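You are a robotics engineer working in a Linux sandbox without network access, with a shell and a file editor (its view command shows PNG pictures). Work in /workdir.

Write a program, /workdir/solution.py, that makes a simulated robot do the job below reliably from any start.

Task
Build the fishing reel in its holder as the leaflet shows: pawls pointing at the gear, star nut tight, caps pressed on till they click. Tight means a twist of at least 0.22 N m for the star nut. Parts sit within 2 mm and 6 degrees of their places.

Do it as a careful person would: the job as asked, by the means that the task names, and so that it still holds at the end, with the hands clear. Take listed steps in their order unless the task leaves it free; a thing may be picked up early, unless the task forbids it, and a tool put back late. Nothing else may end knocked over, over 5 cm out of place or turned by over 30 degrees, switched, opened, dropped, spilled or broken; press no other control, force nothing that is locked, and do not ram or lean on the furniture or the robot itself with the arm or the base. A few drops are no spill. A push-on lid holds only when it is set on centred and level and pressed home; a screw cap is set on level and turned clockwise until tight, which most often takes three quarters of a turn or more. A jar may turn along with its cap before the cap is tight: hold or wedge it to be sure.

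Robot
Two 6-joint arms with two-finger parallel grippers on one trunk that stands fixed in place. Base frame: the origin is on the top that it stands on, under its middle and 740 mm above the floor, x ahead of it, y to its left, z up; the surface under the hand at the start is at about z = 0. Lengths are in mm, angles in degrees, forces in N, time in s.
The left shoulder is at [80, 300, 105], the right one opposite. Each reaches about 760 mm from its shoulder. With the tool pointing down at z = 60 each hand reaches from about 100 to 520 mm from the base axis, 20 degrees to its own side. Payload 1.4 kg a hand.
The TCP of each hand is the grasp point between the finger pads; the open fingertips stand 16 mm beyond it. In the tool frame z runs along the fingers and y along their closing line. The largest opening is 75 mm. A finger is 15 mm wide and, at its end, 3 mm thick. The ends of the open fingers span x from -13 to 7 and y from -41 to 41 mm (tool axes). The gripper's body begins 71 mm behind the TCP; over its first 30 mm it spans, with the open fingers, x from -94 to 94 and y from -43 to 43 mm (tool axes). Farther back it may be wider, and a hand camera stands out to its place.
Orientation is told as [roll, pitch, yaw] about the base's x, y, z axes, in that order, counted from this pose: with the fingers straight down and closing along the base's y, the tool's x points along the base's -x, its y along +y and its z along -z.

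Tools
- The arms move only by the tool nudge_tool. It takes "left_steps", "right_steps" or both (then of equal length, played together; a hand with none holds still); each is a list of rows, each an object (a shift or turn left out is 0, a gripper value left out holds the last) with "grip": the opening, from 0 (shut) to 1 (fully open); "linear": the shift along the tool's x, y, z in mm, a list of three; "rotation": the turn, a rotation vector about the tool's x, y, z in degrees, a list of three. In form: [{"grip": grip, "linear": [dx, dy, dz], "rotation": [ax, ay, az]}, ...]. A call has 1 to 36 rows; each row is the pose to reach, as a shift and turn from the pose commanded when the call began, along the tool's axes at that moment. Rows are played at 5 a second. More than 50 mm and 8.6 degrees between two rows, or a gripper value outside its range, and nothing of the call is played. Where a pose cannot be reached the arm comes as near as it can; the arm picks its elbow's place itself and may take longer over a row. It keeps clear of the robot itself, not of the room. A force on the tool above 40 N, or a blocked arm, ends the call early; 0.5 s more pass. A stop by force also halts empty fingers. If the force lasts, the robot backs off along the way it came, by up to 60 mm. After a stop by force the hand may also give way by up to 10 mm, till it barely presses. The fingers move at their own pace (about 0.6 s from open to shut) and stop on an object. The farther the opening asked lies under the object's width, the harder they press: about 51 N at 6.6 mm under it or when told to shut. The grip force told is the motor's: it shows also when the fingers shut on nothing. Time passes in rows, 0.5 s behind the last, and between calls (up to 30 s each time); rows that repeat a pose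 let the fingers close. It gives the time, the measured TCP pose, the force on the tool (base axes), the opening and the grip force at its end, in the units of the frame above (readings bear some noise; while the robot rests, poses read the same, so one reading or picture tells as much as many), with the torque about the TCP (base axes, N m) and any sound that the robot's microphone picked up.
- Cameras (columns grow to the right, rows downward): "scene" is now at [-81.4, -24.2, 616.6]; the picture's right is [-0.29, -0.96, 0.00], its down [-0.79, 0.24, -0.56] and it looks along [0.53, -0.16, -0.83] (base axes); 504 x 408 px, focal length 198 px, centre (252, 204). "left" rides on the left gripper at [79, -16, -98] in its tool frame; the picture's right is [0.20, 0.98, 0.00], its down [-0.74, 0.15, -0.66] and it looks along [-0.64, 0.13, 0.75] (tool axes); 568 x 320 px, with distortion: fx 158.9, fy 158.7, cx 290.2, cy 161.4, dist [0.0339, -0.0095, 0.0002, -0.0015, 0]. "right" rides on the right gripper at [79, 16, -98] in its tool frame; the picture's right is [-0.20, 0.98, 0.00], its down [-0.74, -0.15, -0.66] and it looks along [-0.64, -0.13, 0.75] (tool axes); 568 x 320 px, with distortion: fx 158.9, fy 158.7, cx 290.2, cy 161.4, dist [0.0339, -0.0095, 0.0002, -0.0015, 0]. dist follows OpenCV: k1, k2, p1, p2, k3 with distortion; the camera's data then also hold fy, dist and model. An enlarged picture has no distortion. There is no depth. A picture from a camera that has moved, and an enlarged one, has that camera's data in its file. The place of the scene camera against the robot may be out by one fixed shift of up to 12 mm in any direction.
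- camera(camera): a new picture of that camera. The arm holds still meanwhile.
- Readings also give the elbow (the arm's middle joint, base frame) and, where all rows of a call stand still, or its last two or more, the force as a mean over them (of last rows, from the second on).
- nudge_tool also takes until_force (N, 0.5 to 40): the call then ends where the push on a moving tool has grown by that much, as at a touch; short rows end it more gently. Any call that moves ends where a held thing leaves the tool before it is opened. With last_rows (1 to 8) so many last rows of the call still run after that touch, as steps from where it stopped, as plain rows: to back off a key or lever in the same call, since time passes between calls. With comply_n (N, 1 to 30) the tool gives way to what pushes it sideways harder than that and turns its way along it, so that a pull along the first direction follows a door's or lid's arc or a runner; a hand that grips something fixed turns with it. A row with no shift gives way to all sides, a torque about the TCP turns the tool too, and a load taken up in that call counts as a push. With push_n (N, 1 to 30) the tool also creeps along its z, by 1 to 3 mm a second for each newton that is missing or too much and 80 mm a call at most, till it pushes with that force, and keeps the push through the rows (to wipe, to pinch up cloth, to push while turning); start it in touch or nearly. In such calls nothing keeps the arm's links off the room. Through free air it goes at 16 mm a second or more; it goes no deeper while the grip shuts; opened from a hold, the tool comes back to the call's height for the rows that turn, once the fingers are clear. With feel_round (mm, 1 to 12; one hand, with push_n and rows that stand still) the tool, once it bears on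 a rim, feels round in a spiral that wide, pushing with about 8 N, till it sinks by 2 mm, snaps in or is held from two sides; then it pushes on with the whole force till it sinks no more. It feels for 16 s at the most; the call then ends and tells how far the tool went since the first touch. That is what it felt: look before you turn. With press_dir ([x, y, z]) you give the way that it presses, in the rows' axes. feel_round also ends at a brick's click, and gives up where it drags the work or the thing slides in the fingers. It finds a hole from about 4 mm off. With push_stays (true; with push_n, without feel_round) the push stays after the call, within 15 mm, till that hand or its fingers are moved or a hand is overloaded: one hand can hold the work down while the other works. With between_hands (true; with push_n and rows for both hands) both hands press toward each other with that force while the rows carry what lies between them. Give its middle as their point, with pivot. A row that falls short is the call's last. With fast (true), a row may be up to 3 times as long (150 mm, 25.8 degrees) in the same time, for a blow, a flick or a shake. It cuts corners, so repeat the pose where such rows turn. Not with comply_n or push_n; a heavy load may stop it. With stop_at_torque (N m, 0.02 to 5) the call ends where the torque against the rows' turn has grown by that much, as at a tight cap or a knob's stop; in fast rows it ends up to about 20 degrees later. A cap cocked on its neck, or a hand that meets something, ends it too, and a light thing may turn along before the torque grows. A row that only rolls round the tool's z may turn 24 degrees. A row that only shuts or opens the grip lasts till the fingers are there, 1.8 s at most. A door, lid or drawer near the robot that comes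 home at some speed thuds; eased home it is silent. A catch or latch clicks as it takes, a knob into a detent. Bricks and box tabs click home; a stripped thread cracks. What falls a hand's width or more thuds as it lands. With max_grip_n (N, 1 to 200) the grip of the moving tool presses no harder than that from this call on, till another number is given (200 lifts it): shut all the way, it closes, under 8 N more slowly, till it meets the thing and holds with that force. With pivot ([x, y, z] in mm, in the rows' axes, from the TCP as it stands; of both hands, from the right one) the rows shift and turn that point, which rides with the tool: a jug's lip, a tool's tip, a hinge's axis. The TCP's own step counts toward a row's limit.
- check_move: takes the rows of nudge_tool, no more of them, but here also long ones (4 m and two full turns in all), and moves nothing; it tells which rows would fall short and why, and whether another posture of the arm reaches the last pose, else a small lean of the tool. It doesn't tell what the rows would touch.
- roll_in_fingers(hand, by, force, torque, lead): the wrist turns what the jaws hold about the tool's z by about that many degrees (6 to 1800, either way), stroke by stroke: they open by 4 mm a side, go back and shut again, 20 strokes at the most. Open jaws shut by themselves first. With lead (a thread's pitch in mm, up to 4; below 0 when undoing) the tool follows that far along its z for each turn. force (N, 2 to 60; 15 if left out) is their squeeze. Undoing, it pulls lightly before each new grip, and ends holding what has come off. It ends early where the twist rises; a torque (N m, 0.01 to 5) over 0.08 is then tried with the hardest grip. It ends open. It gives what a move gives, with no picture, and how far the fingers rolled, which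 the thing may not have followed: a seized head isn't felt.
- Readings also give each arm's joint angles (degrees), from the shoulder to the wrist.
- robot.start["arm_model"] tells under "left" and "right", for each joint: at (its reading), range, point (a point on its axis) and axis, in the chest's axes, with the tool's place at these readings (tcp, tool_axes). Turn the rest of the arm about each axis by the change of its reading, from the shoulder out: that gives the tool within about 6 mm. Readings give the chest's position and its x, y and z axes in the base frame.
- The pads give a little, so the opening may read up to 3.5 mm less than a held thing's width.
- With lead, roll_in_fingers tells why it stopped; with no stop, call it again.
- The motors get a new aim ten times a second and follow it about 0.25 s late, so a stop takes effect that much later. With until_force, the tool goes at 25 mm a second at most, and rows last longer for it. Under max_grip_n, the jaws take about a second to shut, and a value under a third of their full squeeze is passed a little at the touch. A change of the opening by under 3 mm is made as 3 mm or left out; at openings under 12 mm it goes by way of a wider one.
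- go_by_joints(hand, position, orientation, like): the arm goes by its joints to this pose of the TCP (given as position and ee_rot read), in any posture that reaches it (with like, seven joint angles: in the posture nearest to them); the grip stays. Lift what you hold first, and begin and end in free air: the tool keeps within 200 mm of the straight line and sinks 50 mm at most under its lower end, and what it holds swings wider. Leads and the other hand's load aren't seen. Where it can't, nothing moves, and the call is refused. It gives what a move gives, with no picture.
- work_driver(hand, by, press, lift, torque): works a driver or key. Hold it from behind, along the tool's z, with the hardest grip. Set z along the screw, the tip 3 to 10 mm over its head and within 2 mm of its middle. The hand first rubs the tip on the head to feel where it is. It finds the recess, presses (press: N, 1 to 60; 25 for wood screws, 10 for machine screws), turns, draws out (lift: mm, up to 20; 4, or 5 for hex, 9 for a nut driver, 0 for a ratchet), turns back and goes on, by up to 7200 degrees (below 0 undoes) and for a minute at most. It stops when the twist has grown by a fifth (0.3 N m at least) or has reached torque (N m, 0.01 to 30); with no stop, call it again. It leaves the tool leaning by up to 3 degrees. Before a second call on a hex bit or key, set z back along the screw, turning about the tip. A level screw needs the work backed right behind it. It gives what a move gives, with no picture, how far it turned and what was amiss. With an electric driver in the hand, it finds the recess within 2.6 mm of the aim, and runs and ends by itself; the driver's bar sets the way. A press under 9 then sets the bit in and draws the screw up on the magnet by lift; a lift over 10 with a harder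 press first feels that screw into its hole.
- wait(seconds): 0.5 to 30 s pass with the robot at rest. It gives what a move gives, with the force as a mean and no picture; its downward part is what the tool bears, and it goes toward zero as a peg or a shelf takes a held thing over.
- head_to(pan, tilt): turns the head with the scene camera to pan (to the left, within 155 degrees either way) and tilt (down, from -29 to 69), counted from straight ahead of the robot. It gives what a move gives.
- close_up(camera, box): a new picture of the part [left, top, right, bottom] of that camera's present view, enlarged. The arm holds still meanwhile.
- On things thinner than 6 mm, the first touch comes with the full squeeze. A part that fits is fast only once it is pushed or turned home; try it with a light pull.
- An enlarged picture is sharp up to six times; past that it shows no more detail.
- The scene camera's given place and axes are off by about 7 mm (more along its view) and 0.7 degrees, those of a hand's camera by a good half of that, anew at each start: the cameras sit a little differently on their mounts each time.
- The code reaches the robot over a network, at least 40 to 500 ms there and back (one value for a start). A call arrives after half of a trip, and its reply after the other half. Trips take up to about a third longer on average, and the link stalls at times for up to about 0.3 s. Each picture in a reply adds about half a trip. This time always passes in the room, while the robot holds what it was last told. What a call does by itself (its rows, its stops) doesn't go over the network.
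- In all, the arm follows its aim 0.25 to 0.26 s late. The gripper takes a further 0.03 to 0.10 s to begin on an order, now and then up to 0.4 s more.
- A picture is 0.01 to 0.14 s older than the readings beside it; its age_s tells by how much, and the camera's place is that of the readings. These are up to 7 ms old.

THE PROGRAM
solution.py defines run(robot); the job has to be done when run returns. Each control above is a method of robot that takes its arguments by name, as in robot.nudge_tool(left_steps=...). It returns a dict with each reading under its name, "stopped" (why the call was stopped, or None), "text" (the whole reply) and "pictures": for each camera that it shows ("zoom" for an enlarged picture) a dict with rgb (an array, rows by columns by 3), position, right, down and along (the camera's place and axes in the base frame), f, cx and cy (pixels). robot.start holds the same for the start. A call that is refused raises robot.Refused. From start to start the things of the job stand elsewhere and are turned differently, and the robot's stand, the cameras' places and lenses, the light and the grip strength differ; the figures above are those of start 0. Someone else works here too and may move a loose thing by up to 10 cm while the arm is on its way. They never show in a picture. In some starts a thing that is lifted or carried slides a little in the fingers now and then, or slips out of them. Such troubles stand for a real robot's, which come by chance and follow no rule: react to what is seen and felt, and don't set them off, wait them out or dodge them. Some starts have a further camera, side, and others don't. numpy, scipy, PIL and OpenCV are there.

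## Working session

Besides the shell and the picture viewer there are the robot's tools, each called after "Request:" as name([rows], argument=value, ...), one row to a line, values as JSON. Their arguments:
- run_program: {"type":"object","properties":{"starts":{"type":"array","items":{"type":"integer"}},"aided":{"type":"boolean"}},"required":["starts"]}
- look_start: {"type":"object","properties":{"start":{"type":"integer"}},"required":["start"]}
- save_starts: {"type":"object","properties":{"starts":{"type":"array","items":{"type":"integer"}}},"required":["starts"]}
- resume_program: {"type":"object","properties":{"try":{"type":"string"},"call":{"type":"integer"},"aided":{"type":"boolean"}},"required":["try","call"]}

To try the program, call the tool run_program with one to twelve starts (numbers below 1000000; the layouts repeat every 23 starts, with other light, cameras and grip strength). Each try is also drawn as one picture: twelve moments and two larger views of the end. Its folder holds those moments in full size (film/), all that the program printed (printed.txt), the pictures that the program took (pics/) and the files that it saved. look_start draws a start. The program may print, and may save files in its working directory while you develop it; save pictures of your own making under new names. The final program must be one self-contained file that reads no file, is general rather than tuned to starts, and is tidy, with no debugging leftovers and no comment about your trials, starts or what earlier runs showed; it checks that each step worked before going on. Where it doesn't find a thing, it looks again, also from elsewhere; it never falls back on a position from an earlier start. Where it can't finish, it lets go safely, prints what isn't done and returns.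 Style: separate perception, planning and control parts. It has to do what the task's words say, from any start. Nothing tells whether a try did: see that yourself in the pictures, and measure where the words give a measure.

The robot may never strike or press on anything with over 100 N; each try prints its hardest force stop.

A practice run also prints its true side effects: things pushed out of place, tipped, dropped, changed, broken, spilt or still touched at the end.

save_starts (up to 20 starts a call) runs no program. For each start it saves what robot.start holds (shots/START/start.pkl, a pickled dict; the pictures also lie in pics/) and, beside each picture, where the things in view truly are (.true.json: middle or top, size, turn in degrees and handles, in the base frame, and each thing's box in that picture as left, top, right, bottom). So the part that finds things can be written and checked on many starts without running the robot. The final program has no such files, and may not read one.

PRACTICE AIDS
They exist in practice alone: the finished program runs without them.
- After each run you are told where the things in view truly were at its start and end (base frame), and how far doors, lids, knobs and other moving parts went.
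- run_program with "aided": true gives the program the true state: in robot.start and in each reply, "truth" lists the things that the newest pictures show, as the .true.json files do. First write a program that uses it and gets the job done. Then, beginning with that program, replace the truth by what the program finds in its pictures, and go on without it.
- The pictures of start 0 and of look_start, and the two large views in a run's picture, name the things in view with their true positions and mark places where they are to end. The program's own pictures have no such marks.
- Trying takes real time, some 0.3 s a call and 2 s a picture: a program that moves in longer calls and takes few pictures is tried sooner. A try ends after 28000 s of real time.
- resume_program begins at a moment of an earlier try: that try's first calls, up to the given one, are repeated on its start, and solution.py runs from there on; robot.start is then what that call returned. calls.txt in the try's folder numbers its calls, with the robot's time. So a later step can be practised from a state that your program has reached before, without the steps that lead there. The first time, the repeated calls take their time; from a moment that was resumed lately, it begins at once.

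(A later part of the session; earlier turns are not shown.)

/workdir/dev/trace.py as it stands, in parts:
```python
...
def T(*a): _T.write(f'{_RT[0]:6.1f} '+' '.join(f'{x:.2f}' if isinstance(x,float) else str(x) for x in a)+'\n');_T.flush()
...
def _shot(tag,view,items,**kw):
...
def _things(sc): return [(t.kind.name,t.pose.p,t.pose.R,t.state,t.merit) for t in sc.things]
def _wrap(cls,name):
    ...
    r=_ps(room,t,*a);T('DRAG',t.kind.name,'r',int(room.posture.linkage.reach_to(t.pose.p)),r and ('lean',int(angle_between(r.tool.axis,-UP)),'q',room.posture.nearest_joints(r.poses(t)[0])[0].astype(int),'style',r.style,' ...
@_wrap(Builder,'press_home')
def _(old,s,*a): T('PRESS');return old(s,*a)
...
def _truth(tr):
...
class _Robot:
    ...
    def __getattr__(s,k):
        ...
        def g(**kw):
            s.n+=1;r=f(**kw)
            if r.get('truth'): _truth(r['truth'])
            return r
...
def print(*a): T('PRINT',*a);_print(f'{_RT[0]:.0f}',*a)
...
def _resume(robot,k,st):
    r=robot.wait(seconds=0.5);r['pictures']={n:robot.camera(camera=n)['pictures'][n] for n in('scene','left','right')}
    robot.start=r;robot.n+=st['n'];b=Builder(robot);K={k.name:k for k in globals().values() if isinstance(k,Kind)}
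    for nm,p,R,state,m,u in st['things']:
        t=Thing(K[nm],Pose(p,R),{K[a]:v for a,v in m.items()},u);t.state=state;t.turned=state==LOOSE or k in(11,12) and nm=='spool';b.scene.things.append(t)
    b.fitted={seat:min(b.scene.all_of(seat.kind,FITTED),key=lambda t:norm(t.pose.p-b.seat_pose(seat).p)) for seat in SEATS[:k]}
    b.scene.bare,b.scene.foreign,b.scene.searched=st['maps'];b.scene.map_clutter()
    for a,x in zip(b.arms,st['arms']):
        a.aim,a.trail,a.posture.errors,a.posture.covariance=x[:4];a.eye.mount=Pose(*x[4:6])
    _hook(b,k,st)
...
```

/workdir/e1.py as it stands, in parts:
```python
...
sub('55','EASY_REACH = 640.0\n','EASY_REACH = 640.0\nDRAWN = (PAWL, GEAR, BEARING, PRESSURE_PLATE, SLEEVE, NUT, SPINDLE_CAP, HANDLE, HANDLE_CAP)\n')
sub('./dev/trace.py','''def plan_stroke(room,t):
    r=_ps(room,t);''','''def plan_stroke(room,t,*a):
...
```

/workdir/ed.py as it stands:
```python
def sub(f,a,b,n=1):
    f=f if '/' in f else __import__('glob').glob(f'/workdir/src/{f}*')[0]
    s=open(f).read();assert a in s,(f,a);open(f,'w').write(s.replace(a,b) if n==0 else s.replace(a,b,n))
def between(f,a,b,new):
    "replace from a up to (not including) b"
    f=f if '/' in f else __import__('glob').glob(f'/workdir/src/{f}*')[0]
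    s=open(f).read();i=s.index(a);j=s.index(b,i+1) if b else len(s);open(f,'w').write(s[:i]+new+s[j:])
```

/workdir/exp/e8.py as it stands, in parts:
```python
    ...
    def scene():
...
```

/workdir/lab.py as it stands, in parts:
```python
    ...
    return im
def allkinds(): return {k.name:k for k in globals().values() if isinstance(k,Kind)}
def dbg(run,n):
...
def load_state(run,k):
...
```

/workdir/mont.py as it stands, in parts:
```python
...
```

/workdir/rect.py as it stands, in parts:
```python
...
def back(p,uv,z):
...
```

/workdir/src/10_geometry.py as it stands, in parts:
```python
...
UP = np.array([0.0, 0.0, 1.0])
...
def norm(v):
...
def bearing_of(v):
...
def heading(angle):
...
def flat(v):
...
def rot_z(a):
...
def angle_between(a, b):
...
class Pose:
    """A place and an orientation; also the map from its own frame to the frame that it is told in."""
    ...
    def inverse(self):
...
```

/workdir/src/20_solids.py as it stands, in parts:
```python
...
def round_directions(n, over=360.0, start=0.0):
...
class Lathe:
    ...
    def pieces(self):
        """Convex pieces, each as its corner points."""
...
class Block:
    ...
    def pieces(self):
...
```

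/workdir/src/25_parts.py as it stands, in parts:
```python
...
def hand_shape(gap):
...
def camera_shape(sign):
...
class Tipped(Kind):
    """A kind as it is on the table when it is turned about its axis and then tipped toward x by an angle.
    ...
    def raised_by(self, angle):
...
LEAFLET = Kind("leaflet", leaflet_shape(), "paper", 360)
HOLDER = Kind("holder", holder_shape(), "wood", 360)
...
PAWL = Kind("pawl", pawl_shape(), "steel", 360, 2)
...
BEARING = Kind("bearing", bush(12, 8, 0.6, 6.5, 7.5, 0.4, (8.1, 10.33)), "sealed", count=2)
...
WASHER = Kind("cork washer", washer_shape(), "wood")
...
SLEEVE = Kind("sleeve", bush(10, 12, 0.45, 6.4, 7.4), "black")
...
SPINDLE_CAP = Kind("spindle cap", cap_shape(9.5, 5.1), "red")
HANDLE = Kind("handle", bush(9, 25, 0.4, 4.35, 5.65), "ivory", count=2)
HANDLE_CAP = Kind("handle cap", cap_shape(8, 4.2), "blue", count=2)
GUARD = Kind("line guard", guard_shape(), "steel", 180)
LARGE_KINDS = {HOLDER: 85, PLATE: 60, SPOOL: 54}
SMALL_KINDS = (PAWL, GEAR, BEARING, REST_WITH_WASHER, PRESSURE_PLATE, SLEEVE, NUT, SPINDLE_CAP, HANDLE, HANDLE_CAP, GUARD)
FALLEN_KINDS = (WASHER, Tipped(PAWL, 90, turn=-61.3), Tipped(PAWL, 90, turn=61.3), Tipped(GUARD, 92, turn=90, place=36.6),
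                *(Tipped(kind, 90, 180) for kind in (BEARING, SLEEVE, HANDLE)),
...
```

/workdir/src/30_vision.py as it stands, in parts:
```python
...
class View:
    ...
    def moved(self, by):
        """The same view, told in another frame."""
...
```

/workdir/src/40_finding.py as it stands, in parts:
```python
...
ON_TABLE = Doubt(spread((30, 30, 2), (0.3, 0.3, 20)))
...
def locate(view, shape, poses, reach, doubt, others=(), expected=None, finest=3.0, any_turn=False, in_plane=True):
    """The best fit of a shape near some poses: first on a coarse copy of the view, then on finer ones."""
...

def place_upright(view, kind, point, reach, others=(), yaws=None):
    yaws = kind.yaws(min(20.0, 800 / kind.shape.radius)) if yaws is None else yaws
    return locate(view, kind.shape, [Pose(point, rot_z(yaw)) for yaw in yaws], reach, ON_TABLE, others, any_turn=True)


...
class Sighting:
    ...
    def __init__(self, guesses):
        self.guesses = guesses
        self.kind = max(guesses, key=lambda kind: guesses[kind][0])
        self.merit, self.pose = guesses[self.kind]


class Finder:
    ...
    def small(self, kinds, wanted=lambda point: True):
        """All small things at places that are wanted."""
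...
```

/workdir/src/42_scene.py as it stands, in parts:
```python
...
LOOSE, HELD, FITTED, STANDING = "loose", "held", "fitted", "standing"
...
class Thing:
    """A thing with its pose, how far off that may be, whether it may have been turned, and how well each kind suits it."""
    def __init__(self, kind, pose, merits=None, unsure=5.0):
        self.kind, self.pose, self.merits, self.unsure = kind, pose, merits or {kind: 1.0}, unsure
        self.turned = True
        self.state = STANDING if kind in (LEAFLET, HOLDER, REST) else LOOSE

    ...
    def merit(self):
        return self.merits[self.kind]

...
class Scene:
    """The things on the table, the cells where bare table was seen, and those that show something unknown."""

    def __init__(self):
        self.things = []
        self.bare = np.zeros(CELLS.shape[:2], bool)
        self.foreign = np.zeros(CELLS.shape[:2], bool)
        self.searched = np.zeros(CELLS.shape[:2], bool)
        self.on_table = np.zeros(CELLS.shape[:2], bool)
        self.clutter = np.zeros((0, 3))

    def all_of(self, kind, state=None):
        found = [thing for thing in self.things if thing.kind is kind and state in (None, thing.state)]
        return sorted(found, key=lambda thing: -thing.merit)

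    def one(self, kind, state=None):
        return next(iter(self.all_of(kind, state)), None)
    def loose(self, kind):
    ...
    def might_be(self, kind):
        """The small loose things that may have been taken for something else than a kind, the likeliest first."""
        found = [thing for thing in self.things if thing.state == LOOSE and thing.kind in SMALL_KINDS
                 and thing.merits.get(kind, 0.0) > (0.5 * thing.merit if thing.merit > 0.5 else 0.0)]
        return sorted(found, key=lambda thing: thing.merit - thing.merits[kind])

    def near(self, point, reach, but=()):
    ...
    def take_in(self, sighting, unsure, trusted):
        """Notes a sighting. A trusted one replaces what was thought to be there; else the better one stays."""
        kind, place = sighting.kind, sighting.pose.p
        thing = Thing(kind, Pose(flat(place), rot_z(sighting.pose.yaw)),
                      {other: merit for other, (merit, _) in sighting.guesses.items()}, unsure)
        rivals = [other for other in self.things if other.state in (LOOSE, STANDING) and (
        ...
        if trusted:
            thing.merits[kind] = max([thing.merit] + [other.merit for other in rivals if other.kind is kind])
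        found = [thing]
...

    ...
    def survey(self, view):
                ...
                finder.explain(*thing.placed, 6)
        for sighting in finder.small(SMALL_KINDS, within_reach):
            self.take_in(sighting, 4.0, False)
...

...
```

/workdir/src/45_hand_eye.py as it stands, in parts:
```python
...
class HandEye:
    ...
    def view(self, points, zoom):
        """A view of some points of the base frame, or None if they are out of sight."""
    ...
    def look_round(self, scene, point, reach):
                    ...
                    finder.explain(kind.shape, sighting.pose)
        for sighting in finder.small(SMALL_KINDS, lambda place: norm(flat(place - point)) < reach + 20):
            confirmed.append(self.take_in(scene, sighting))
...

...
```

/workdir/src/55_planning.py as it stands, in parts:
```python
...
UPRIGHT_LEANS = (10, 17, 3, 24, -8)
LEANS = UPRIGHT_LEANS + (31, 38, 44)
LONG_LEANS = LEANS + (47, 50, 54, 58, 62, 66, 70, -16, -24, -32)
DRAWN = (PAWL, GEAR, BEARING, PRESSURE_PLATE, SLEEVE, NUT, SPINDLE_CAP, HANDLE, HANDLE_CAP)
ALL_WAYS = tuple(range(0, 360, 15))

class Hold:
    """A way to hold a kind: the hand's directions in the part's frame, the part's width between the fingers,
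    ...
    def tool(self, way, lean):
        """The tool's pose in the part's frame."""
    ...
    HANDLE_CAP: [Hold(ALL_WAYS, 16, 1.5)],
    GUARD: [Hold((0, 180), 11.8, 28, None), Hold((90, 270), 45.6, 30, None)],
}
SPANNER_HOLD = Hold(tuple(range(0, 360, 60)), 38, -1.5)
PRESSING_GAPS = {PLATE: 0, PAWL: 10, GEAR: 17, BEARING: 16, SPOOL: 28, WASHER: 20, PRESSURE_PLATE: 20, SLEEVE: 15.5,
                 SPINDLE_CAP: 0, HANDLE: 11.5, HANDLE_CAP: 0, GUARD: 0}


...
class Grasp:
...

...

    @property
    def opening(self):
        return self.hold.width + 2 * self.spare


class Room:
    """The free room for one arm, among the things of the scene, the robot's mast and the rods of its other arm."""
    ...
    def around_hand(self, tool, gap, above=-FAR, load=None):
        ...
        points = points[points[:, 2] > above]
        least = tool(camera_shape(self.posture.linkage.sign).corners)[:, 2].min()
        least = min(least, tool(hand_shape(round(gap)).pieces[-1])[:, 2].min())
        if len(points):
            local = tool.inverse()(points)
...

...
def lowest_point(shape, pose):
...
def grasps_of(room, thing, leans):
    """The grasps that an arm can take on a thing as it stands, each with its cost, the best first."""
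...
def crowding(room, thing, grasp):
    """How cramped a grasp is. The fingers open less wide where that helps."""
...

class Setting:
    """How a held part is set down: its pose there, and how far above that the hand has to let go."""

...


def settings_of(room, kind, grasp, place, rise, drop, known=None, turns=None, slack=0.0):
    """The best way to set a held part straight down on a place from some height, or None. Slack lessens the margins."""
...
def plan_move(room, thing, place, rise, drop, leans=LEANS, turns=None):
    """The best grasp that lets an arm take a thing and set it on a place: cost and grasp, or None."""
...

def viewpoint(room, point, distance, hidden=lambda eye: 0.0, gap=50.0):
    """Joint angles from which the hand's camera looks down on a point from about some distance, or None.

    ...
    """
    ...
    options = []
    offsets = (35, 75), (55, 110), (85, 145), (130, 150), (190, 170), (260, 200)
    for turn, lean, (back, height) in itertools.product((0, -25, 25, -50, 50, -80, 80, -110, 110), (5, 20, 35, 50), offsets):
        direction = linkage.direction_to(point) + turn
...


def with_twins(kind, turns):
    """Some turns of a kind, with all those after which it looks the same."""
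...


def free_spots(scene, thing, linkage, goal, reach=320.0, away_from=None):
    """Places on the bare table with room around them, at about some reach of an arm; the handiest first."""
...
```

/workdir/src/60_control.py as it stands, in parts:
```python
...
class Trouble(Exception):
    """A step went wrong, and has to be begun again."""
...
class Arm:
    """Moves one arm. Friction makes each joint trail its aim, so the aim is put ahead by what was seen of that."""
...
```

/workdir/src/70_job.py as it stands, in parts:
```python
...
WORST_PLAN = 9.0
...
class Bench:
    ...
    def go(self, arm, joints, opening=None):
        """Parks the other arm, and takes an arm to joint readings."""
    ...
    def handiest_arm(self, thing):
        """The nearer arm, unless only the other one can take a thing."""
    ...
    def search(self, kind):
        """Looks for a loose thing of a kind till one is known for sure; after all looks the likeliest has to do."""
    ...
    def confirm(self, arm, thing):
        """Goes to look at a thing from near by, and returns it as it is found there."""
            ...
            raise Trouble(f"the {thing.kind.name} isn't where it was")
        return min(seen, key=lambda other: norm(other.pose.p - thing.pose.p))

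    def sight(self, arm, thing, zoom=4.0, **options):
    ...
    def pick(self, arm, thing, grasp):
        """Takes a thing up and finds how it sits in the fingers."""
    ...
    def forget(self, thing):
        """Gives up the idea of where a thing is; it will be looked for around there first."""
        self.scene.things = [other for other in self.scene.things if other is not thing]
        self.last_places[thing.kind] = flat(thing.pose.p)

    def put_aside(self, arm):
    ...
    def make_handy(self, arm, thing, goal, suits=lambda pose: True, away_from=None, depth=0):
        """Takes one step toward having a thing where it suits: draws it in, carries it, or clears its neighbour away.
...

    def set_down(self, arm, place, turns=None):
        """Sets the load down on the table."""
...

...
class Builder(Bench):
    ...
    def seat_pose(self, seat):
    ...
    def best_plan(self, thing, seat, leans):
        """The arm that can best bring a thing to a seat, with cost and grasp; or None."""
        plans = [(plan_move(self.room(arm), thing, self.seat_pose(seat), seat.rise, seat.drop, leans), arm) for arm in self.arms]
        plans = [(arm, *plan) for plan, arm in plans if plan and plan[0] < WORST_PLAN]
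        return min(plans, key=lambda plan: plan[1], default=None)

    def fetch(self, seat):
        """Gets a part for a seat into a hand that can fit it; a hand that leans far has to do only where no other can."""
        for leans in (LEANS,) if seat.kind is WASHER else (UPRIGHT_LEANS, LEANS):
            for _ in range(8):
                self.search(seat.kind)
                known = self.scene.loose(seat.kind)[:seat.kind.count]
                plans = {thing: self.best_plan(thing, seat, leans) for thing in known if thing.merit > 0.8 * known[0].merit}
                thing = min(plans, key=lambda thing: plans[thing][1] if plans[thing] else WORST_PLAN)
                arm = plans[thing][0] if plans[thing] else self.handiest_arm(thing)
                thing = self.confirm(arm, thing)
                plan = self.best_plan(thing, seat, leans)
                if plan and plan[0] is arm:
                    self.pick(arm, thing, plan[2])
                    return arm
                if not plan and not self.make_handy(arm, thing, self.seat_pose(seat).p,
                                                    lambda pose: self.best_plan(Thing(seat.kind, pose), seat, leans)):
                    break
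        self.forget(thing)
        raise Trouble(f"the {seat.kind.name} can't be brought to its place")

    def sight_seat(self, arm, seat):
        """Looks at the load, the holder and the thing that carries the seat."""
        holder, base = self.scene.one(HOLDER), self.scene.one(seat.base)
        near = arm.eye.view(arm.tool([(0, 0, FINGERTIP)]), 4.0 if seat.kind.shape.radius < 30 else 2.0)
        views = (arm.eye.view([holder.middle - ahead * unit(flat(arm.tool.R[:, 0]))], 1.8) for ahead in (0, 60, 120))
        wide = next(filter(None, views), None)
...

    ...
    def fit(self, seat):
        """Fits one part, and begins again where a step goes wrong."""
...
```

```bash
cd /workdir && python3 - <<'E'
from ed import *
# finding
sub('40','''def place_upright(view, kind, point, reach, others=(), yaws=None):
    yaws = kind.yaws(min(20.0, 800 / kind.shape.radius)) if yaws is None else yaws
    return locate(view, kind.shape, [Pose(point, rot_z(yaw)) for yaw in yaws], reach, ON_TABLE, others, any_turn=True)
''','''def place_upright(view, kind, point, reach, others=(), yaws=None, finest=3.0):
    yaws = kind.yaws(min(20.0, 800 / kind.shape.radius)) if yaws is None else yaws
    poses = [Pose(point, rot_z(yaw)) for yaw in yaws]
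    return locate(view, kind.shape, poses, reach, ON_TABLE, others, finest=finest, any_turn=True)


def best_lie(view, thing, others):
    """Of all the ways that a part may stand or lie, the kind and the fit that a close view bears out best."""
    kinds = [thing.kind.upright] + [kind for kind in FALLEN_KINDS if kind.upright is thing.kind.upright]
    fits = [(kind, place_upright(view, kind, flat(thing.pose.p), 5 + kind.shape.radius / 2, others, yaws, 6.0))
            for kind in kinds for yaws in np.array_split(kind.yaws(15), max(1, kind.period // 60))]
    return max(fits, key=lambda found: found[1].score * found[1].count ** 0.25)
''')
# scene
sub('42','''    """The things on the table, the cells where bare table was seen, and those that show something unknown."""

    def __init__(self):
        self.things = []
''','''    """The things on the table, the cells where bare table was seen, and those that show something unknown.

    Parts of a kind that was lost from sight may have fallen over.
    """

    def __init__(self):
        self.things, self.lost = [], set()
''')
sub('42','''    def all_of(self, kind, state=None):
        found = [thing for thing in self.things if thing.kind is kind and state''','''    @property
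    def small_kinds(self):
        return SMALL_KINDS + tuple(kind for kind in FALLEN_KINDS if kind.upright in self.lost)

    def all_of(self, kind, state=None):
        found = [thing for thing in self.things if thing.kind.upright is kind.upright and state''')
sub('42','''thing.state == LOOSE and thing.kind in SMALL_KINDS
                 and thing.merits.get(kind, 0.0)''','''thing.state == LOOSE and thing.kind not in LARGE_KINDS
                 and thing.merits.get(kind, 0.0)''')
sub('42','self.kind, self.pose, self.merits, self.unsure = kind, pose, merits or {kind: 1.0}, unsure','self.kind, self.pose, self.merits, self.unsure = kind, pose, merits or {kind.upright: 1.0}, unsure')
sub('42','return self.merits[self.kind]','return self.merits[self.kind.upright]')
sub('42','''        thing = Thing(kind, Pose(flat(place), rot_z(sighting.pose.yaw)),
                      {other: merit for other, (merit, _) in sighting.guesses.items()}, unsure)''','''        thing = Thing(kind, Pose(flat(place), rot_z(sighting.pose.yaw)), sighting.merits, unsure)''')
sub('42','thing.merits[kind] = max([thing.merit]','thing.merits[kind.upright] = max([thing.merit]')
sub('42','finder.small(SMALL_KINDS, within_reach)','finder.small(self.small_kinds, within_reach)')
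sub('45','finder.small(SMALL_KINDS,','finder.small(scene.small_kinds,')
sub('40','''        self.guesses = guesses
        self.kind = max(guesses, key=lambda kind: guesses[kind][0])
        self.merit, self.pose = guesses[self.kind]
''','''        ranked = sorted(guesses, key=lambda kind: guesses[kind][0])
        self.kind, self.merits = ranked[-1], {kind.upright: guesses[kind][0] for kind in ranked}
        self.merit, self.pose = guesses[self.kind]
''')
# parts
between('25','FALLEN_KINDS = (','','''LYING_PAWLS = Tipped(PAWL, 90, turn=-61.3), Tipped(PAWL, 90, turn=61.3)
LYING_GUARD = Tipped(GUARD, 92, turn=90, place=36.6)
LYING_ROUNDS = (*(Tipped(kind, 90, 180) for kind in (BEARING, SLEEVE, HANDLE)), Tipped(SPINDLE_CAP, 90), Tipped(HANDLE_CAP, 90))
UPSIDE_DOWN = Tipped(SPINDLE_CAP, 180, 0), Tipped(HANDLE_CAP, 180, 0)
FALLEN_KINDS = (WASHER, LYING_GUARD, *LYING_PAWLS, *LYING_ROUNDS, *UPSIDE_DOWN)
''')
# planning
sub('55','''Hold((90, 270), 45.6, 30, None)],
''','''Hold((90, 270), 45.6, 30, None)],
    LYING_GUARD: [Hold((0, 180), 45.6, 1.5)],
    **{kind: [Hold((0, 180), 19)] for kind in LYING_PAWLS},
    **{kind: [Hold((0, 180), kind.shape.height, kind.shape.height / 2 - 6)] for kind in LYING_ROUNDS},
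    **{kind: [Hold(ALL_WAYS, 2 * kind.shape.radius, 3.0)] for kind in UPSIDE_DOWN},
''')
sub('55','''DRAWN = (''','''RIGHTING_LEANS = (-34, -28, -22, 35, 41, 47)
DRAWN = (''')
sub('55','''        least = tool(camera_shape(self.posture.linkage.sign).corners)[:, 2].min()
        least = min(least, tool(hand_shape(round(gap)).pieces[-1])[:, 2].min())
''','''        back = np.concatenate([camera_shape(self.posture.linkage.sign).corners, hand_shape(round(gap)).corners])
        least = tool(back[back[:, 2] < -45])[:, 2].min()
''')
sub('55','''class Setting:''','''def righting_grasp(room, thing):
    """The best of the grasps that leave the hand nearly a quarter turn to raise a tipped part by, or None."""
    grasps = [(cost - abs(grasp.lean - 6.5) / 2, grasp) for cost, grasp in grasps_of(room, thing, RIGHTING_LEANS)
              if thing.kind.period < 360 or grasp.part.R[2, 0] < 0]
    grasps.sort(key=lambda item: item[0])
    return next((grasp for _, grasp in grasps if crowding(room, thing, grasp) < math.inf), None)


def raised_grasps(kind, grasp):
    """A held, tipped part as it is when the hand has pitched toward standing it up, the farthest first: kinds and grasps."""
    part = grasp.part
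    if kind.period < 360:
        part = part @ Pose(R=rot_z(180 + bearing_of(part.R[2] * [1, kind.period == 0, 0])))
    for angle in range(90, 64, -4):
        raised, regrasp = kind.raised_by(angle), copy.copy(grasp)
        regrasp.part = part @ kind.inner @ raised.inner.inverse()
        yield raised, regrasp


class Setting:''')
sub('55','''    offsets = (35, 75), (55, 110), (85, 145), (130, 150), (190, 170), (260, 200)
''','')
sub('55','def viewpoint(room, point, distance, hidden=lambda eye: 0.0, gap=50.0):','def viewpoint(room, point, distance, hidden=lambda eye: 0.0, offsets=SLANT_LOOKS, gap=50.0):')
sub('55','''ALL_WAYS = tuple(''','''SLANT_LOOKS = (35, 75), (55, 110), (85, 145), (130, 150), (190, 170), (260, 200)
STEEP_LOOKS = (-35, 55), (-45, 85), (-10, 60), (20, 75)
ALL_WAYS = tuple(''')
sub('55','''def with_twins(''','''def steep_viewpoint(room, point):
    return viewpoint(room, point, 60.0, lambda eye: angle_between(eye - point, UP) / 60, STEEP_LOOKS)


def with_twins(''')
# job
sub('70','''        return min(seen, key=lambda other: norm(other.pose.p - thing.pose.p))
''','''        thing = min(seen, key=lambda other: norm(other.pose.p - thing.pose.p))
        if any(isinstance(kind, Tipped) and kind.upright is thing.kind.upright for kind in self.scene.small_kinds):
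            self.tell_lie(arm, thing)
        return thing

    def tell_lie(self, arm, thing):
        """Looks from right above whether a thing stands upright, or how it lies."""
        joints = steep_viewpoint(self.room(arm), thing.middle)
        if joints is not None:
            self.go(arm, joints, 60.0)
            if view := arm.eye.view(thing.middle + (thing.kind.shape.radius + 8) * round_directions(8), 5.0):
                others = [other.placed for other in self.scene.near(thing.pose.p, 100, [thing]) if other.kind is not LEAFLET]
                thing.kind, fit = best_lie(view.moved(arm.tool), thing, others)
                thing.pose = Pose(flat(fit.pose.p), rot_z(fit.pose.yaw))
''')
sub('70','''        self.last_places[thing.kind] = flat(thing.pose.p)
''','''        self.scene.lost.add(thing.kind.upright)
        self.last_places[thing.kind.upright] = flat(thing.pose.p)
''')
sub('70','''    def set_down(self''','''    def stand_up(self, arm, thing, goal):
        """Takes one step toward having a tipped part upright: raises it by about a quarter turn, or lays it handy for that.

        Tells whether there was such a step.
        """
        room = self.room(arm)
        grasp = righting_grasp(room, thing)
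        if grasp is None:
            return self.make_handy(arm, thing, goal, lambda pose: righting_grasp(room, Thing(thing.kind, pose)))
        self.pick(arm, thing, grasp)
        room, spots = self.room(arm), free_spots(self.scene, thing, arm.linkage, goal)[:4]
        for (kind, raised), spot in itertools.product(raised_grasps(thing.kind, grasp), spots):
            if settings_of(room, kind, raised, Pose(spot), 10, 0, turns=ALL_WAYS):
                thing.kind, arm.grasp = kind, raised
                self.set_down(arm, Pose(spot), ALL_WAYS)
                self.forget(thing)
                return True
        raise Trouble(f"the {thing.kind.name} can't be stood up")

    def set_down(self''')
sub('70','''        plans = [(plan_move(self.room(arm), thing, self.seat_pose(seat), seat.rise, seat.drop, leans), arm) for arm in self.arms]
''','''        plans = [(plan_move(self.room(arm), thing, self.seat_pose(seat), seat.rise, seat.drop, leans), arm)
                 for arm in self.arms if thing.kind is seat.kind]
''')
between('70','    def fetch(','    def sight_seat(','''    def fetch(self, seat):
        """Gets a part for a seat into a hand that can fit it; a hand that leans far has to do only where no other can."""
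        goal = self.seat_pose(seat).p
        for leans in (LEANS,) if seat.kind is WASHER else (UPRIGHT_LEANS, LEANS):
            for _ in range(8):
                self.search(seat.kind)
                known = self.scene.loose(seat.kind)[:seat.kind.count]
                plans = {thing: self.best_plan(thing, seat, leans) for thing in known if thing.merit > 0.8 * known[0].merit}
                thing = min(plans, key=lambda thing: plans[thing][1] if plans[thing] else WORST_PLAN)
                arm = plans[thing][0] if plans[thing] else self.handiest_arm(thing)
                thing = self.confirm(arm, thing)
                plan = self.best_plan(thing, seat, leans)
                if plan and plan[0] is arm:
                    self.pick(arm, thing, plan[2])
                    return arm
                if thing.kind is not seat.kind:
                    hope = self.stand_up(arm, thing, goal)
                else:
                    hope = plan or self.make_handy(arm, thing, goal, lambda pose: self.best_plan(Thing(seat.kind, pose), seat, leans))
                if not hope:
                    break
        self.forget(thing)
        raise Trouble(f"the {seat.kind.name} can't be brought to its place")

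''')
# dev
sub('./dev/trace.py',"@_wrap(Builder,'press_home')","""_bl=best_lie
def best_lie(v,t,o):
    k,f=_bl(v,t,o);n=_shot('lie',v,[(k,f.pose)],was=(t.kind.name,t.pose.p),others=_things(_B[0].scene),bl=[(p.p,p.R) for _,p in v.blockers],truth=_LT[0]);T('LIE',n,t.kind.name,'->',k.name,f.score,f.pose.p,int(f.pose.yaw),'slant',int(angle_between(v.pose.p-f.pose.p,UP)));return k,f
@_wrap(Bench,'stand_up')
def _(old,s,arm,t,*a): T('STAND_UP',t.kind.name);r=old(s,arm,t,*a);T('STOOD',r,getattr(t.kind,'angle',0));return r
for _k in FALLEN_KINDS[1:]: _k.name+=f' {_k.angle}'+'b'*(_k.turn<0)
_LT=[None]
@_wrap(Builder,'press_home')""")
sub('./dev/trace.py',"if r.get('truth'): _truth(r['truth'])","if r.get('truth'): _truth(r['truth']);_LT[0]=r['truth']")
sub('./lab.py',"def allkinds(): return {k.name:k for k in globals().values() if isinstance(k,Kind)}","""for _k in FALLEN_KINDS[1:]: _k.name+=f' {_k.angle}'+'b'*(_k.turn<0)
def allkinds(): return {k.name:k for k in [*globals().values(),*FALLEN_KINDS] if isinstance(k,Kind)}""")
sub('./dev/trace.py',"K={k.name:k for k in globals().values() if","K={k.name:k for k in [*globals().values(),*FALLEN_KINDS] if")
E
grep -n "guesses\|\.merits" src/*.py | cut -c1-160
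cat > t99.py <<'E'
from lab import *
Arm.may_reach=lambda *a:True
b=load_state('032_start46',3);arm=b.arms[0];arm.posture.errors[:]=0
for k in FALLEN_KINDS[1:]:
    out=[]
    for r in (230,330,480,600):
      o=''
      for yaw in range(0,360,45):
        t=Thing(k,Pose(flat(arm.linkage.base)+r*heading(35),rot_z(35+yaw)));b.scene.things=[x for x in b.scene.things if x.state!=LOOSE];b.scene.clutter=np.zeros((0,3));room=b.room(arm)
        g=righting_grasp(room,t)
        if not g: o+='  .   ';continue
        a=None
        for (kind,raised),spot in itertools.product(raised_grasps(k,g),free_spots(b.scene,t,arm.linkage,b.scene.one(HOLDER).pose.p)[:4]):
            if settings_of(room,kind,raised,Pose(spot),10,0,turns=ALL_WAYS): a=kind.angle;break
        o+=f'{g.lean:3d}/{a} '
        if not k.period: break
      out.append(o)
    print(k.name,k.shape.height,'finger low',lowest_point(hand_shape(20),raised.part.inverse())[2].round(1),'\n  '+'\n  '.join(out))
E
time python3 t99.py
```

```text
src/40_finding.py:125:    def __init__(self, guesses):
src/40_finding.py:126:        ranked = sorted(guesses, key=lambda kind: guesses[kind][0])
src/40_finding.py:127:        self.kind, self.merits = ranked[-1], {kind.upright: guesses[kind][0] for kind in ranked}
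src/40_finding.py:128:        self.merit, self.pose = guesses[self.kind]
src/40_finding.py:216:        guesses = {}
src/40_finding.py:231:                guesses[kind] = (fit.score * paint * covered.mean() ** 0.5, fit.pose)
src/40_finding.py:232:        return Sighting(guesses) if guesses else None
src/42_scene.py:17:        self.kind, self.pose, self.merits, self.unsure = kind, pose, merits or {kind.upright: 1.0}, unsure
src/42_scene.py:23:        return self.merits[self.kind.upright]
src/42_scene.py:65:                 and thing.merits.get(kind, 0.0) > (0.5 * thing.merit if thing.merit > 0.5 else 0.0)]
src/42_scene.py:66:        return sorted(found, key=lambda thing: thing.merit - thing.merits[kind])
src/42_scene.py:75:        thing = Thing(kind, Pose(flat(place), rot_z(sighting.pose.yaw)), sighting.merits, unsure)
src/42_scene.py:81:            thing.merits[kind.upright] = max([thing.merit] + [other.merit for other in rivals if other.kind is kind])
src/70_job.py:119:        self.scene.loose(kind)[0].merits[kind] = SURE
src/70_job.py:129:                    thing.merits[thing.kind] = min(thing.merit, SURE - 0.05)
tipped line guard 92 14.41620474788989 finger low 18.2 
  -34/2 -34/2 -34/2  47/2  47/2  47/2 -34/2 -34/2 
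    .   -22/10 -34/2  47/2  47/2  47/2 -34/2 -22/10 
    .     .   -28/6  47/2  47/2  47/2 -28/6   .   
    .     .     .    47/2  47/2  47/2   .     .   
tipped pawl 90b 14.552640100594626 finger low -1.2 
  -34/12 -34/12 -34/12  47/8  47/8  47/8 -34/12 -34/12 
    .   -22/24 -34/12  47/8  47/8  47/8 -34/12 -22/24 
    .     .   -28/16  47/8  47/8  47/8 -28/16   .   
    .     .     .    47/8  47/8  47/8   .     .   
tipped pawl 90 14.552640100594623 finger low -1.2 
  -34/12 -34/12 -34/12  47/8  47/8  47/8 -34/12 -34/12 
    .   -22/24 -34/12  47/8  47/8  47/8 -34/12 -22/24 
    .     .   -28/16  47/8  47/8  47/8 -28/16   .   
    .     .     .    47/8  47/8  47/8   .     .   
tipped bearing 90 23.79467667297145 finger low -0.9 
  -28/16 -34/12 -34/12 -34/12 -28/16 -34/12 -34/12 -34/12 
   47/8  47/8 -34/12  47/8  47/8  47/8 -34/12  47/8 
   47/8  47/8 -22/20  47/8  47/8  47/8 -22/20  47/8 
   47/8  47/8   .    47/8  47/8  47/8   .    47/8 
tipped sleeve 90 19.82889722747621 finger low 0.8 
  -28/16 -34/12 -34/12 -34/12 -28/16 -34/12 -34/12 -34/12 
   47/8  47/8 -34/12  47/8  47/8  47/8 -34/12  47/8 
   47/8  47/8 -22/20  47/8  47/8  47/8 -22/20  47/8 
   47/8  47/8   .    47/8  47/8  47/8   .    47/8 
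tipped handle 90 17.84600750472859 finger low 2.3 
  -34/8 -34/8 -34/8 -34/8 -34/8 -34/8 -34/8 -34/8 
   47/4  47/4 -34/8  47/4  47/4  47/4 -34/8  47/4 
   47/4  47/4 -28/12  47/4  47/4  47/4 -28/12  47/4 
   47/4  47/4   .    47/4  47/4  47/4   .    47/4 
tipped spindle cap 90 18.837452366102397 finger low 1.2 
  -34/8 -34/8 -34/8  47/8  47/8  47/8 -34/8 -34/8 
    .   -22/20 -34/8  47/8  47/8  47/8 -34/8 -22/20 
    .     .   -22/20  47/8  47/8  47/8 -22/20   .   
    .     .     .    47/8  47/8  47/8   .     .   
tipped handle cap 90 15.863117781980968 finger low 1.0 
  -34/12 -34/12 -34/12  47/8  47/8  47/8 -34/12 -34/12 
    .   -22/20 -34/12  47/8  47/8  47/8 -34/12 -22/20 
    .     .   -28/16  47/8  47/8  47/8 -28/16   .   
    .     .     .    47/8  47/8  47/8   .     .   
tipped spindle cap 180 13.000000000000002 finger low 3.4 
   47/98 
   47/98 
   47/98 
   47/98 
tipped handle cap 180 13.000000000000002 finger low 2.0 
   47/98 
   47/98 
   47/98 
   47/98 
real	0m48.704s
user	1m20.780s
sys	0m1.755s
```

```bash
cd /workdir && wc -l src/*.py && ls exp dev && sed -n 1,260p src/70_job.py
```

```text
    17 src/00_head.py
   122 src/10_geometry.py
    89 src/15_kinematics.py
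   292 src/20_solids.py
   217 src/25_parts.py
   275 src/30_vision.py
    43 src/35_cameras.py
   247 src/40_finding.py
   158 src/42_scene.py
   219 src/45_hand_eye.py
   427 src/55_planning.py
   265 src/60_control.py
   709 src/70_job.py
  3080 total
dev:
base0.py
kin0.py
old_parts.py
resume.py
trace.py
x0.py

exp:
body.py
drop.py
e1.py
e10.py
e11.py
e12.py
e13.py
e2.py
e3.py
e4.py
e5.py
e6.py
e7.py
e8.py
e9.py
far.py
grid.py
probe.py
survey.py

# ======================================================================================================
# Control: the steps of the job
# ======================================================================================================

WORST_PLAN = 9.0
TABLE_DROP = 8.0
LIGHT_PUSH, FIRM_PUSH = 3.0, 27.0
SLIDING = (0.7, 0.3, 4.0), (0.7, 6.0, 4.0)
SEEKING = (0, 0), (0, 0), (1.3, 0), (-1.3, 0), (0, 1.3), (0, -1.3), (2.6, 0), (-2.6, 0)
FREE_TWIST, TIGHT_TWIST = 0.14, 0.42


class Stuck(Exception):
    """The job can't go on."""


class Bench:
    """The robot at the table: looking, travelling, taking things up and setting them down."""

    def __init__(self, robot):
        self.robot = robot
        self.scene = Scene()
        self.arms = left, right = [Arm(robot, side) for side in SIDES]
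        left.partner, right.partner = right, left
        self.overhead = Camera(robot, "scene")
        self.has_head = "head pan, tilt" in robot.start
        self.last_places = {}
        self.taken_from = None

    def room(self, arm, but=()):
        """The room that an arm has once the other is parked."""
        other = arm.partner.linkage
        return Room(self.scene, arm, other.bulk(other.station(*PARKED)), but)

    def go(self, arm, joints, opening=None):
        """Parks the other arm, and takes an arm to joint readings."""
        if not arm.partner.parked:
            self.park(arm.partner)
        self.travel(arm, joints, opening)

    def park(self, arm, station=PARKED):
        self.travel(arm, arm.linkage.station(*station), may_retreat=not arm.load)

    def travel(self, arm, joints, opening=None, may_retreat=False):
        """Takes an arm to joint readings by a free way. Where there is none, it may first go back as it came."""
        room = Room(self.scene, arm, arm.partner.linkage.bulk(arm.partner.posture.read))
        load = (arm.load.kind.shape, arm.grasp.part) if arm.load else None
        path = room.route(joints, arm.gap if opening is None else opening, load)
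        if path is not None:
            arm.travel(path, opening, 30.0 if load else 42.0)
        elif may_retreat:
            arm.travel(arm.way_back)
            self.travel(arm, joints, opening)
        else:
            arm.posture.shun(joints)
            raise Trouble("no free way for the arm")

    def start(self):
        """Looks over the table with the arms as they stand and with the arms drawn aside."""
        calibrated = [arm.eye.calibrate() for arm in self.arms]
        self.survey()
        for arm, done in zip(self.arms, calibrated):
            if done:
                arm.eye.look_round(self.scene, flat(arm.tool.p) * [0.9, 0.7, 0], 250.0)
            lifted = Pose(flat(arm.tool.p) + max(arm.tool.p[2], 180) * UP, rot_y(-20) @ arm.tool.R)
            arm.travel([arm.posture.nearest_joints(lifted)[0], arm.linkage.station(*ASIDE)])
            arm.aim_known = False
            done = done or arm.eye.calibrate()
            arm.travel([arm.linkage.station(*PARKED)])
            if not (done or arm.eye.calibrate()):
                raise Stuck("the fingertips don't show in the hand's camera")
        self.survey()

    def find_holder(self):
        for _ in range(4):
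            self.search(HOLDER)
            with contextlib.suppress(Trouble):
                return self.confirm(self.handiest_arm(self.scene.one(HOLDER)), self.scene.one(HOLDER))
        raise Stuck("the holder doesn't show")

    def handiest_arm(self, thing):
        """The nearer arm, unless only the other one can take a thing."""
        def can_take(arm):
            return thing.kind in HOLDS and first_grasp(self.room(arm), thing) is not None

        arms = sorted(self.arms, key=lambda arm: arm.linkage.reach_to(thing.pose.p))
        return next(filter(can_take, arms), arms[0])

    def survey(self):
        cells = CELLS[::3, ::3].reshape(-1, 3)
        cells = cells[within_reach(cells)]
        blockers = [(MAST, Pose())] + [blocker for arm in self.arms for blocker in arm.posture.blockers()]
        for pan in (-30, 30) if self.has_head else (0,):
            if self.has_head:
                self.robot.head_to(pan=pan, tilt=57)
                pose = camera_pose(self.robot.camera(camera="scene")["pictures"]["scene"])
                pictures = self.overhead.take(pose, cells[cells[:, 1] * np.sign(pan) > -200], 4.5)
            else:
                pictures = self.overhead.take(self.overhead.told, cells, 6.0)
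            head = [] if self.has_head else [(HEAD, Pose())]
            self.scene.survey(View.stitched(pictures, camera_pose(pictures[0]), blockers + head))

    def inspect(self, arm, point, reach=70.0):
        """Goes to look at a place from near by; returns the things that were seen there."""
        joints = viewpoint(self.room(arm), point, reach)
        if joints is None:
            raise Trouble("no place to look from")
        self.go(arm, joints, 50.0)
        return arm.eye.look_round(self.scene, flat(point), reach)

    def search(self, kind):
        """Looks for a loose thing of a kind till one is known for sure; after all looks the likeliest has to do."""
        for _ in self.looks(kind):
            if any(thing.merit >= SURE for thing in self.scene.loose(kind)):
                return
        if not self.scene.loose(kind):
            raise Stuck(f"no {kind.name} is to be seen")
        self.scene.loose(kind)[0].merits[kind] = SURE

    def looks(self, kind):
        """Looks where a kind was last, at what might be it, and all over the table; pauses after each look."""
        visited = []

        def second_looks():
            for thing in self.scene.might_be(kind):
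                if all(norm(thing.pose.p - place) > 30 for place in visited):
                    visited.append(thing.pose.p)
                    thing.merits[thing.kind] = min(thing.merit, SURE - 0.05)
                    yield self.glance(thing.middle, 70.0)

        yield
        if kind in self.last_places:
            yield self.glance(self.last_places.pop(kind))
        yield from second_looks()
        for _ in range(2):
            self.scene.searched[:] = False
            for station in (PARKED, ASIDE):
                for arm in self.arms:
                    self.park(arm, station)
                yield self.survey()
            yield from second_looks()
            while (point := self.scene.least_searched()) is not None:
                self.scene.searched |= np.linalg.norm(CELLS - point, axis=2) < 130
                yield self.glance(point)
                yield from second_looks()

    def glance(self, point, reach=170.0):
        for arm in sorted(self.arms, key=lambda arm: abs(arm.linkage.reach_to(point) - 350)):
            with contextlib.suppress(Trouble):
                return self.inspect(arm, point, reach)

    def confirm(self, arm, thing):
        """Goes to look at a thing from near by, and returns it as it is found there."""
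        reach = 70.0 + thing.kind.shape.radius / 2
        if viewpoint(self.room(arm), thing.middle, reach) is not None:
            seen = self.inspect(arm, thing.middle, reach)
        else:
            seen = self.inspect(arm.partner, thing.middle, reach)
            self.park(arm.partner)
        seen = [other for other in self.scene.loose(thing.kind) if other in seen and other.merit >= SURE]
        if not seen:
            self.forget(thing)
            raise Trouble(f"the {thing.kind.name} isn't where it was")
        thing = min(seen, key=lambda other: norm(other.pose.p - thing.pose.p))
        if any(isinstance(kind, Tipped) and kind.upright is thing.kind.upright for kind in self.scene.small_kinds):
            self.tell_lie(arm, thing)
        return thing

    def tell_lie(self, arm, thing):
        """Looks from right above whether a thing stands upright, or how it lies."""
        joints = steep_viewpoint(self.room(arm), thing.middle)
        if joints is not None:
            self.go(arm, joints, 60.0)
            if view := arm.eye.view(thing.middle + (thing.kind.shape.radius + 8) * round_directions(8), 5.0):
                others = [other.placed for other in self.scene.near(thing.pose.p, 100, [thing]) if other.kind is not LEAFLET]
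                thing.kind, fit = best_lie(view.moved(arm.tool), thing, others)
                thing.pose = Pose(flat(fit.pose.p), rot_z(fit.pose.yaw))

    def sight(self, arm, thing, zoom=4.0, **options):
        """Finds a known thing again from where the hand is."""
        view = arm.eye.view(thing.middle + min(thing.kind.shape.radius + 6, 60) * round_directions(8), zoom)
        others = [other.placed for other in self.scene.near(thing.pose.p, 100, [thing]) if other.kind is not LEAFLET]
        others += [(arm.load.kind.shape, arm.load.pose)] if arm.load else []
        return view and arm.eye.insist(view, thing, others, **options)

    def hidden(self, arm, thing):
        """The share of a thing that its neighbours hide from a hand's camera."""
        others = [other.placed for other in self.scene.near(thing.pose.p, 100, [thing])]
        return hidden_share(*thing.placed, arm.tool(arm.eye.mount.p), others)

    def pick(self, arm, thing, grasp):
        """Takes a thing up and finds how it sits in the fingers."""
        hold, shape = grasp.hold, thing.kind.shape
        zoom = 4.5 if shape.radius < 30 else 2.5
        above, target = hold.clearance(thing.kind), thing.pose @ grasp.part.inverse()
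        near = min(above, 40.0) - 6

        def failure(reason):
            arm.posture.shun(arm.posture.nearest_joints(target)[0])
            return Trouble(f"the {thing.kind.name} {reason}")

        self.go(arm, arm.posture.nearest_joints(target.raised(above))[0], grasp.opening)
        for height, lower, play in ((above, near, 3.0), (near, 4.0, 1.0)):
            if not self.sight(arm, thing, zoom, play=play) and (height == above or self.hidden(arm, thing) < 0.5):
                raise failure("isn't where it was")
            target = thing.pose @ grasp.part.inverse()
            if not arm.settle(target.raised(height), within=grasp.spare / 2, tries=2):
                raise failure("can't be reached this way")
            arm.slide(target.raised(lower))
        touched = hold.floor is not None and arm.touch_down(target.raised(hold.floor - hold.height))
        if touched:
            arm.posture.felt(lowest_point(hand_shape(round(arm.gap)), arm.tool), thing.pose.p[2] + hold.floor)
        if not touched or hold.height > hold.floor:
            arm.settle(target, within=1.0, tries=2)
        else:
            arm.relax()
        arm.close(hold.force)
        if not -4.5 < arm.gap - hold.width < 2.5:
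            arm.open(grasp.opening)
            arm.slide(arm.tool.raised(above))
            raise failure("isn't between the fingers")
        part = arm.tool.inverse() @ thing.pose
        part = part.turned(turn_onto(part.axis, part.axis * [1, 0, 1]), part((0, 0, hold.height + 4)))
        grasp.part = part.shifted([0, -part((0, 0, hold.height + 4))[1], 0])
        arm.load, arm.grasp, thing.state, self.taken_from = thing, grasp, HELD, thing.pose.p
        arm.slide(arm.tool.raised(12))
        self.check_load(arm, (1.5, 0.4, 0.4 if touched else 0.9), (0.7, 0.7, 5))

    def check_load(self, arm, shift=(0.3, 0.15, 0.15), turn=(0.3, 0.3, 1.0), view=None):
        """Looks how the load sits in the fingers now."""
        kind, grasp = arm.load.kind, arm.grasp
        view = view or self.grip_view(arm)
        others = [(other.kind.shape, arm.tool.inverse() @ other.pose) for other in self.scene.near(arm.tool.p, 50)]
        fit, slid = (arm.eye.held(view, kind, grasp.part, *doubt, others) for doubt in ((shift, turn), SLIDING))
        if slid.score > max(fit.score + 0.12, 0.3):
            grasp.part = slid.pose
        elif fit.score > 0.2:
            grasp.part = fit.pose
        arm.load.pose = arm.tool @ grasp.part

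    def grip_view(self, arm):
        shape = arm.load.kind.shape
        return arm.eye.view(arm.tool([(0, 0, FINGERTIP)]), 4.0 if shape.radius < 30 else 2.0)

    def forget(self, thing):
        """Gives up the idea of where a thing is; it will be looked for around there first."""
        self.scene.things = [other for other in self.scene.things if other is not thing]
        self.scene.lost.add(thing.kind.upright)
        self.last_places[thing.kind.upright] = flat(thing.pose.p)

    def put_aside(self, arm):
        """Sets the load down on some free place, or where it was taken from if that is better for it."""
        spots = free_spots(self.scene, arm.load, arm.linkage, arm.load.pose.p)
        spots.insert(0 if arm.load.kind is WASHER else len(spots), self.taken_from)
        for spot in spots:
            if settings_of(self.room(arm), arm.load.kind, arm.grasp, Pose(spot), 10, TABLE_DROP, turns=ALL_WAYS):
                return self.set_down(arm, Pose(spot), ALL_WAYS)
        if norm(flat(arm.load.pose.p - self.taken_from)) > 20:
            raise Stuck(f"there is no free place for the {arm.load.kind.name}")
```

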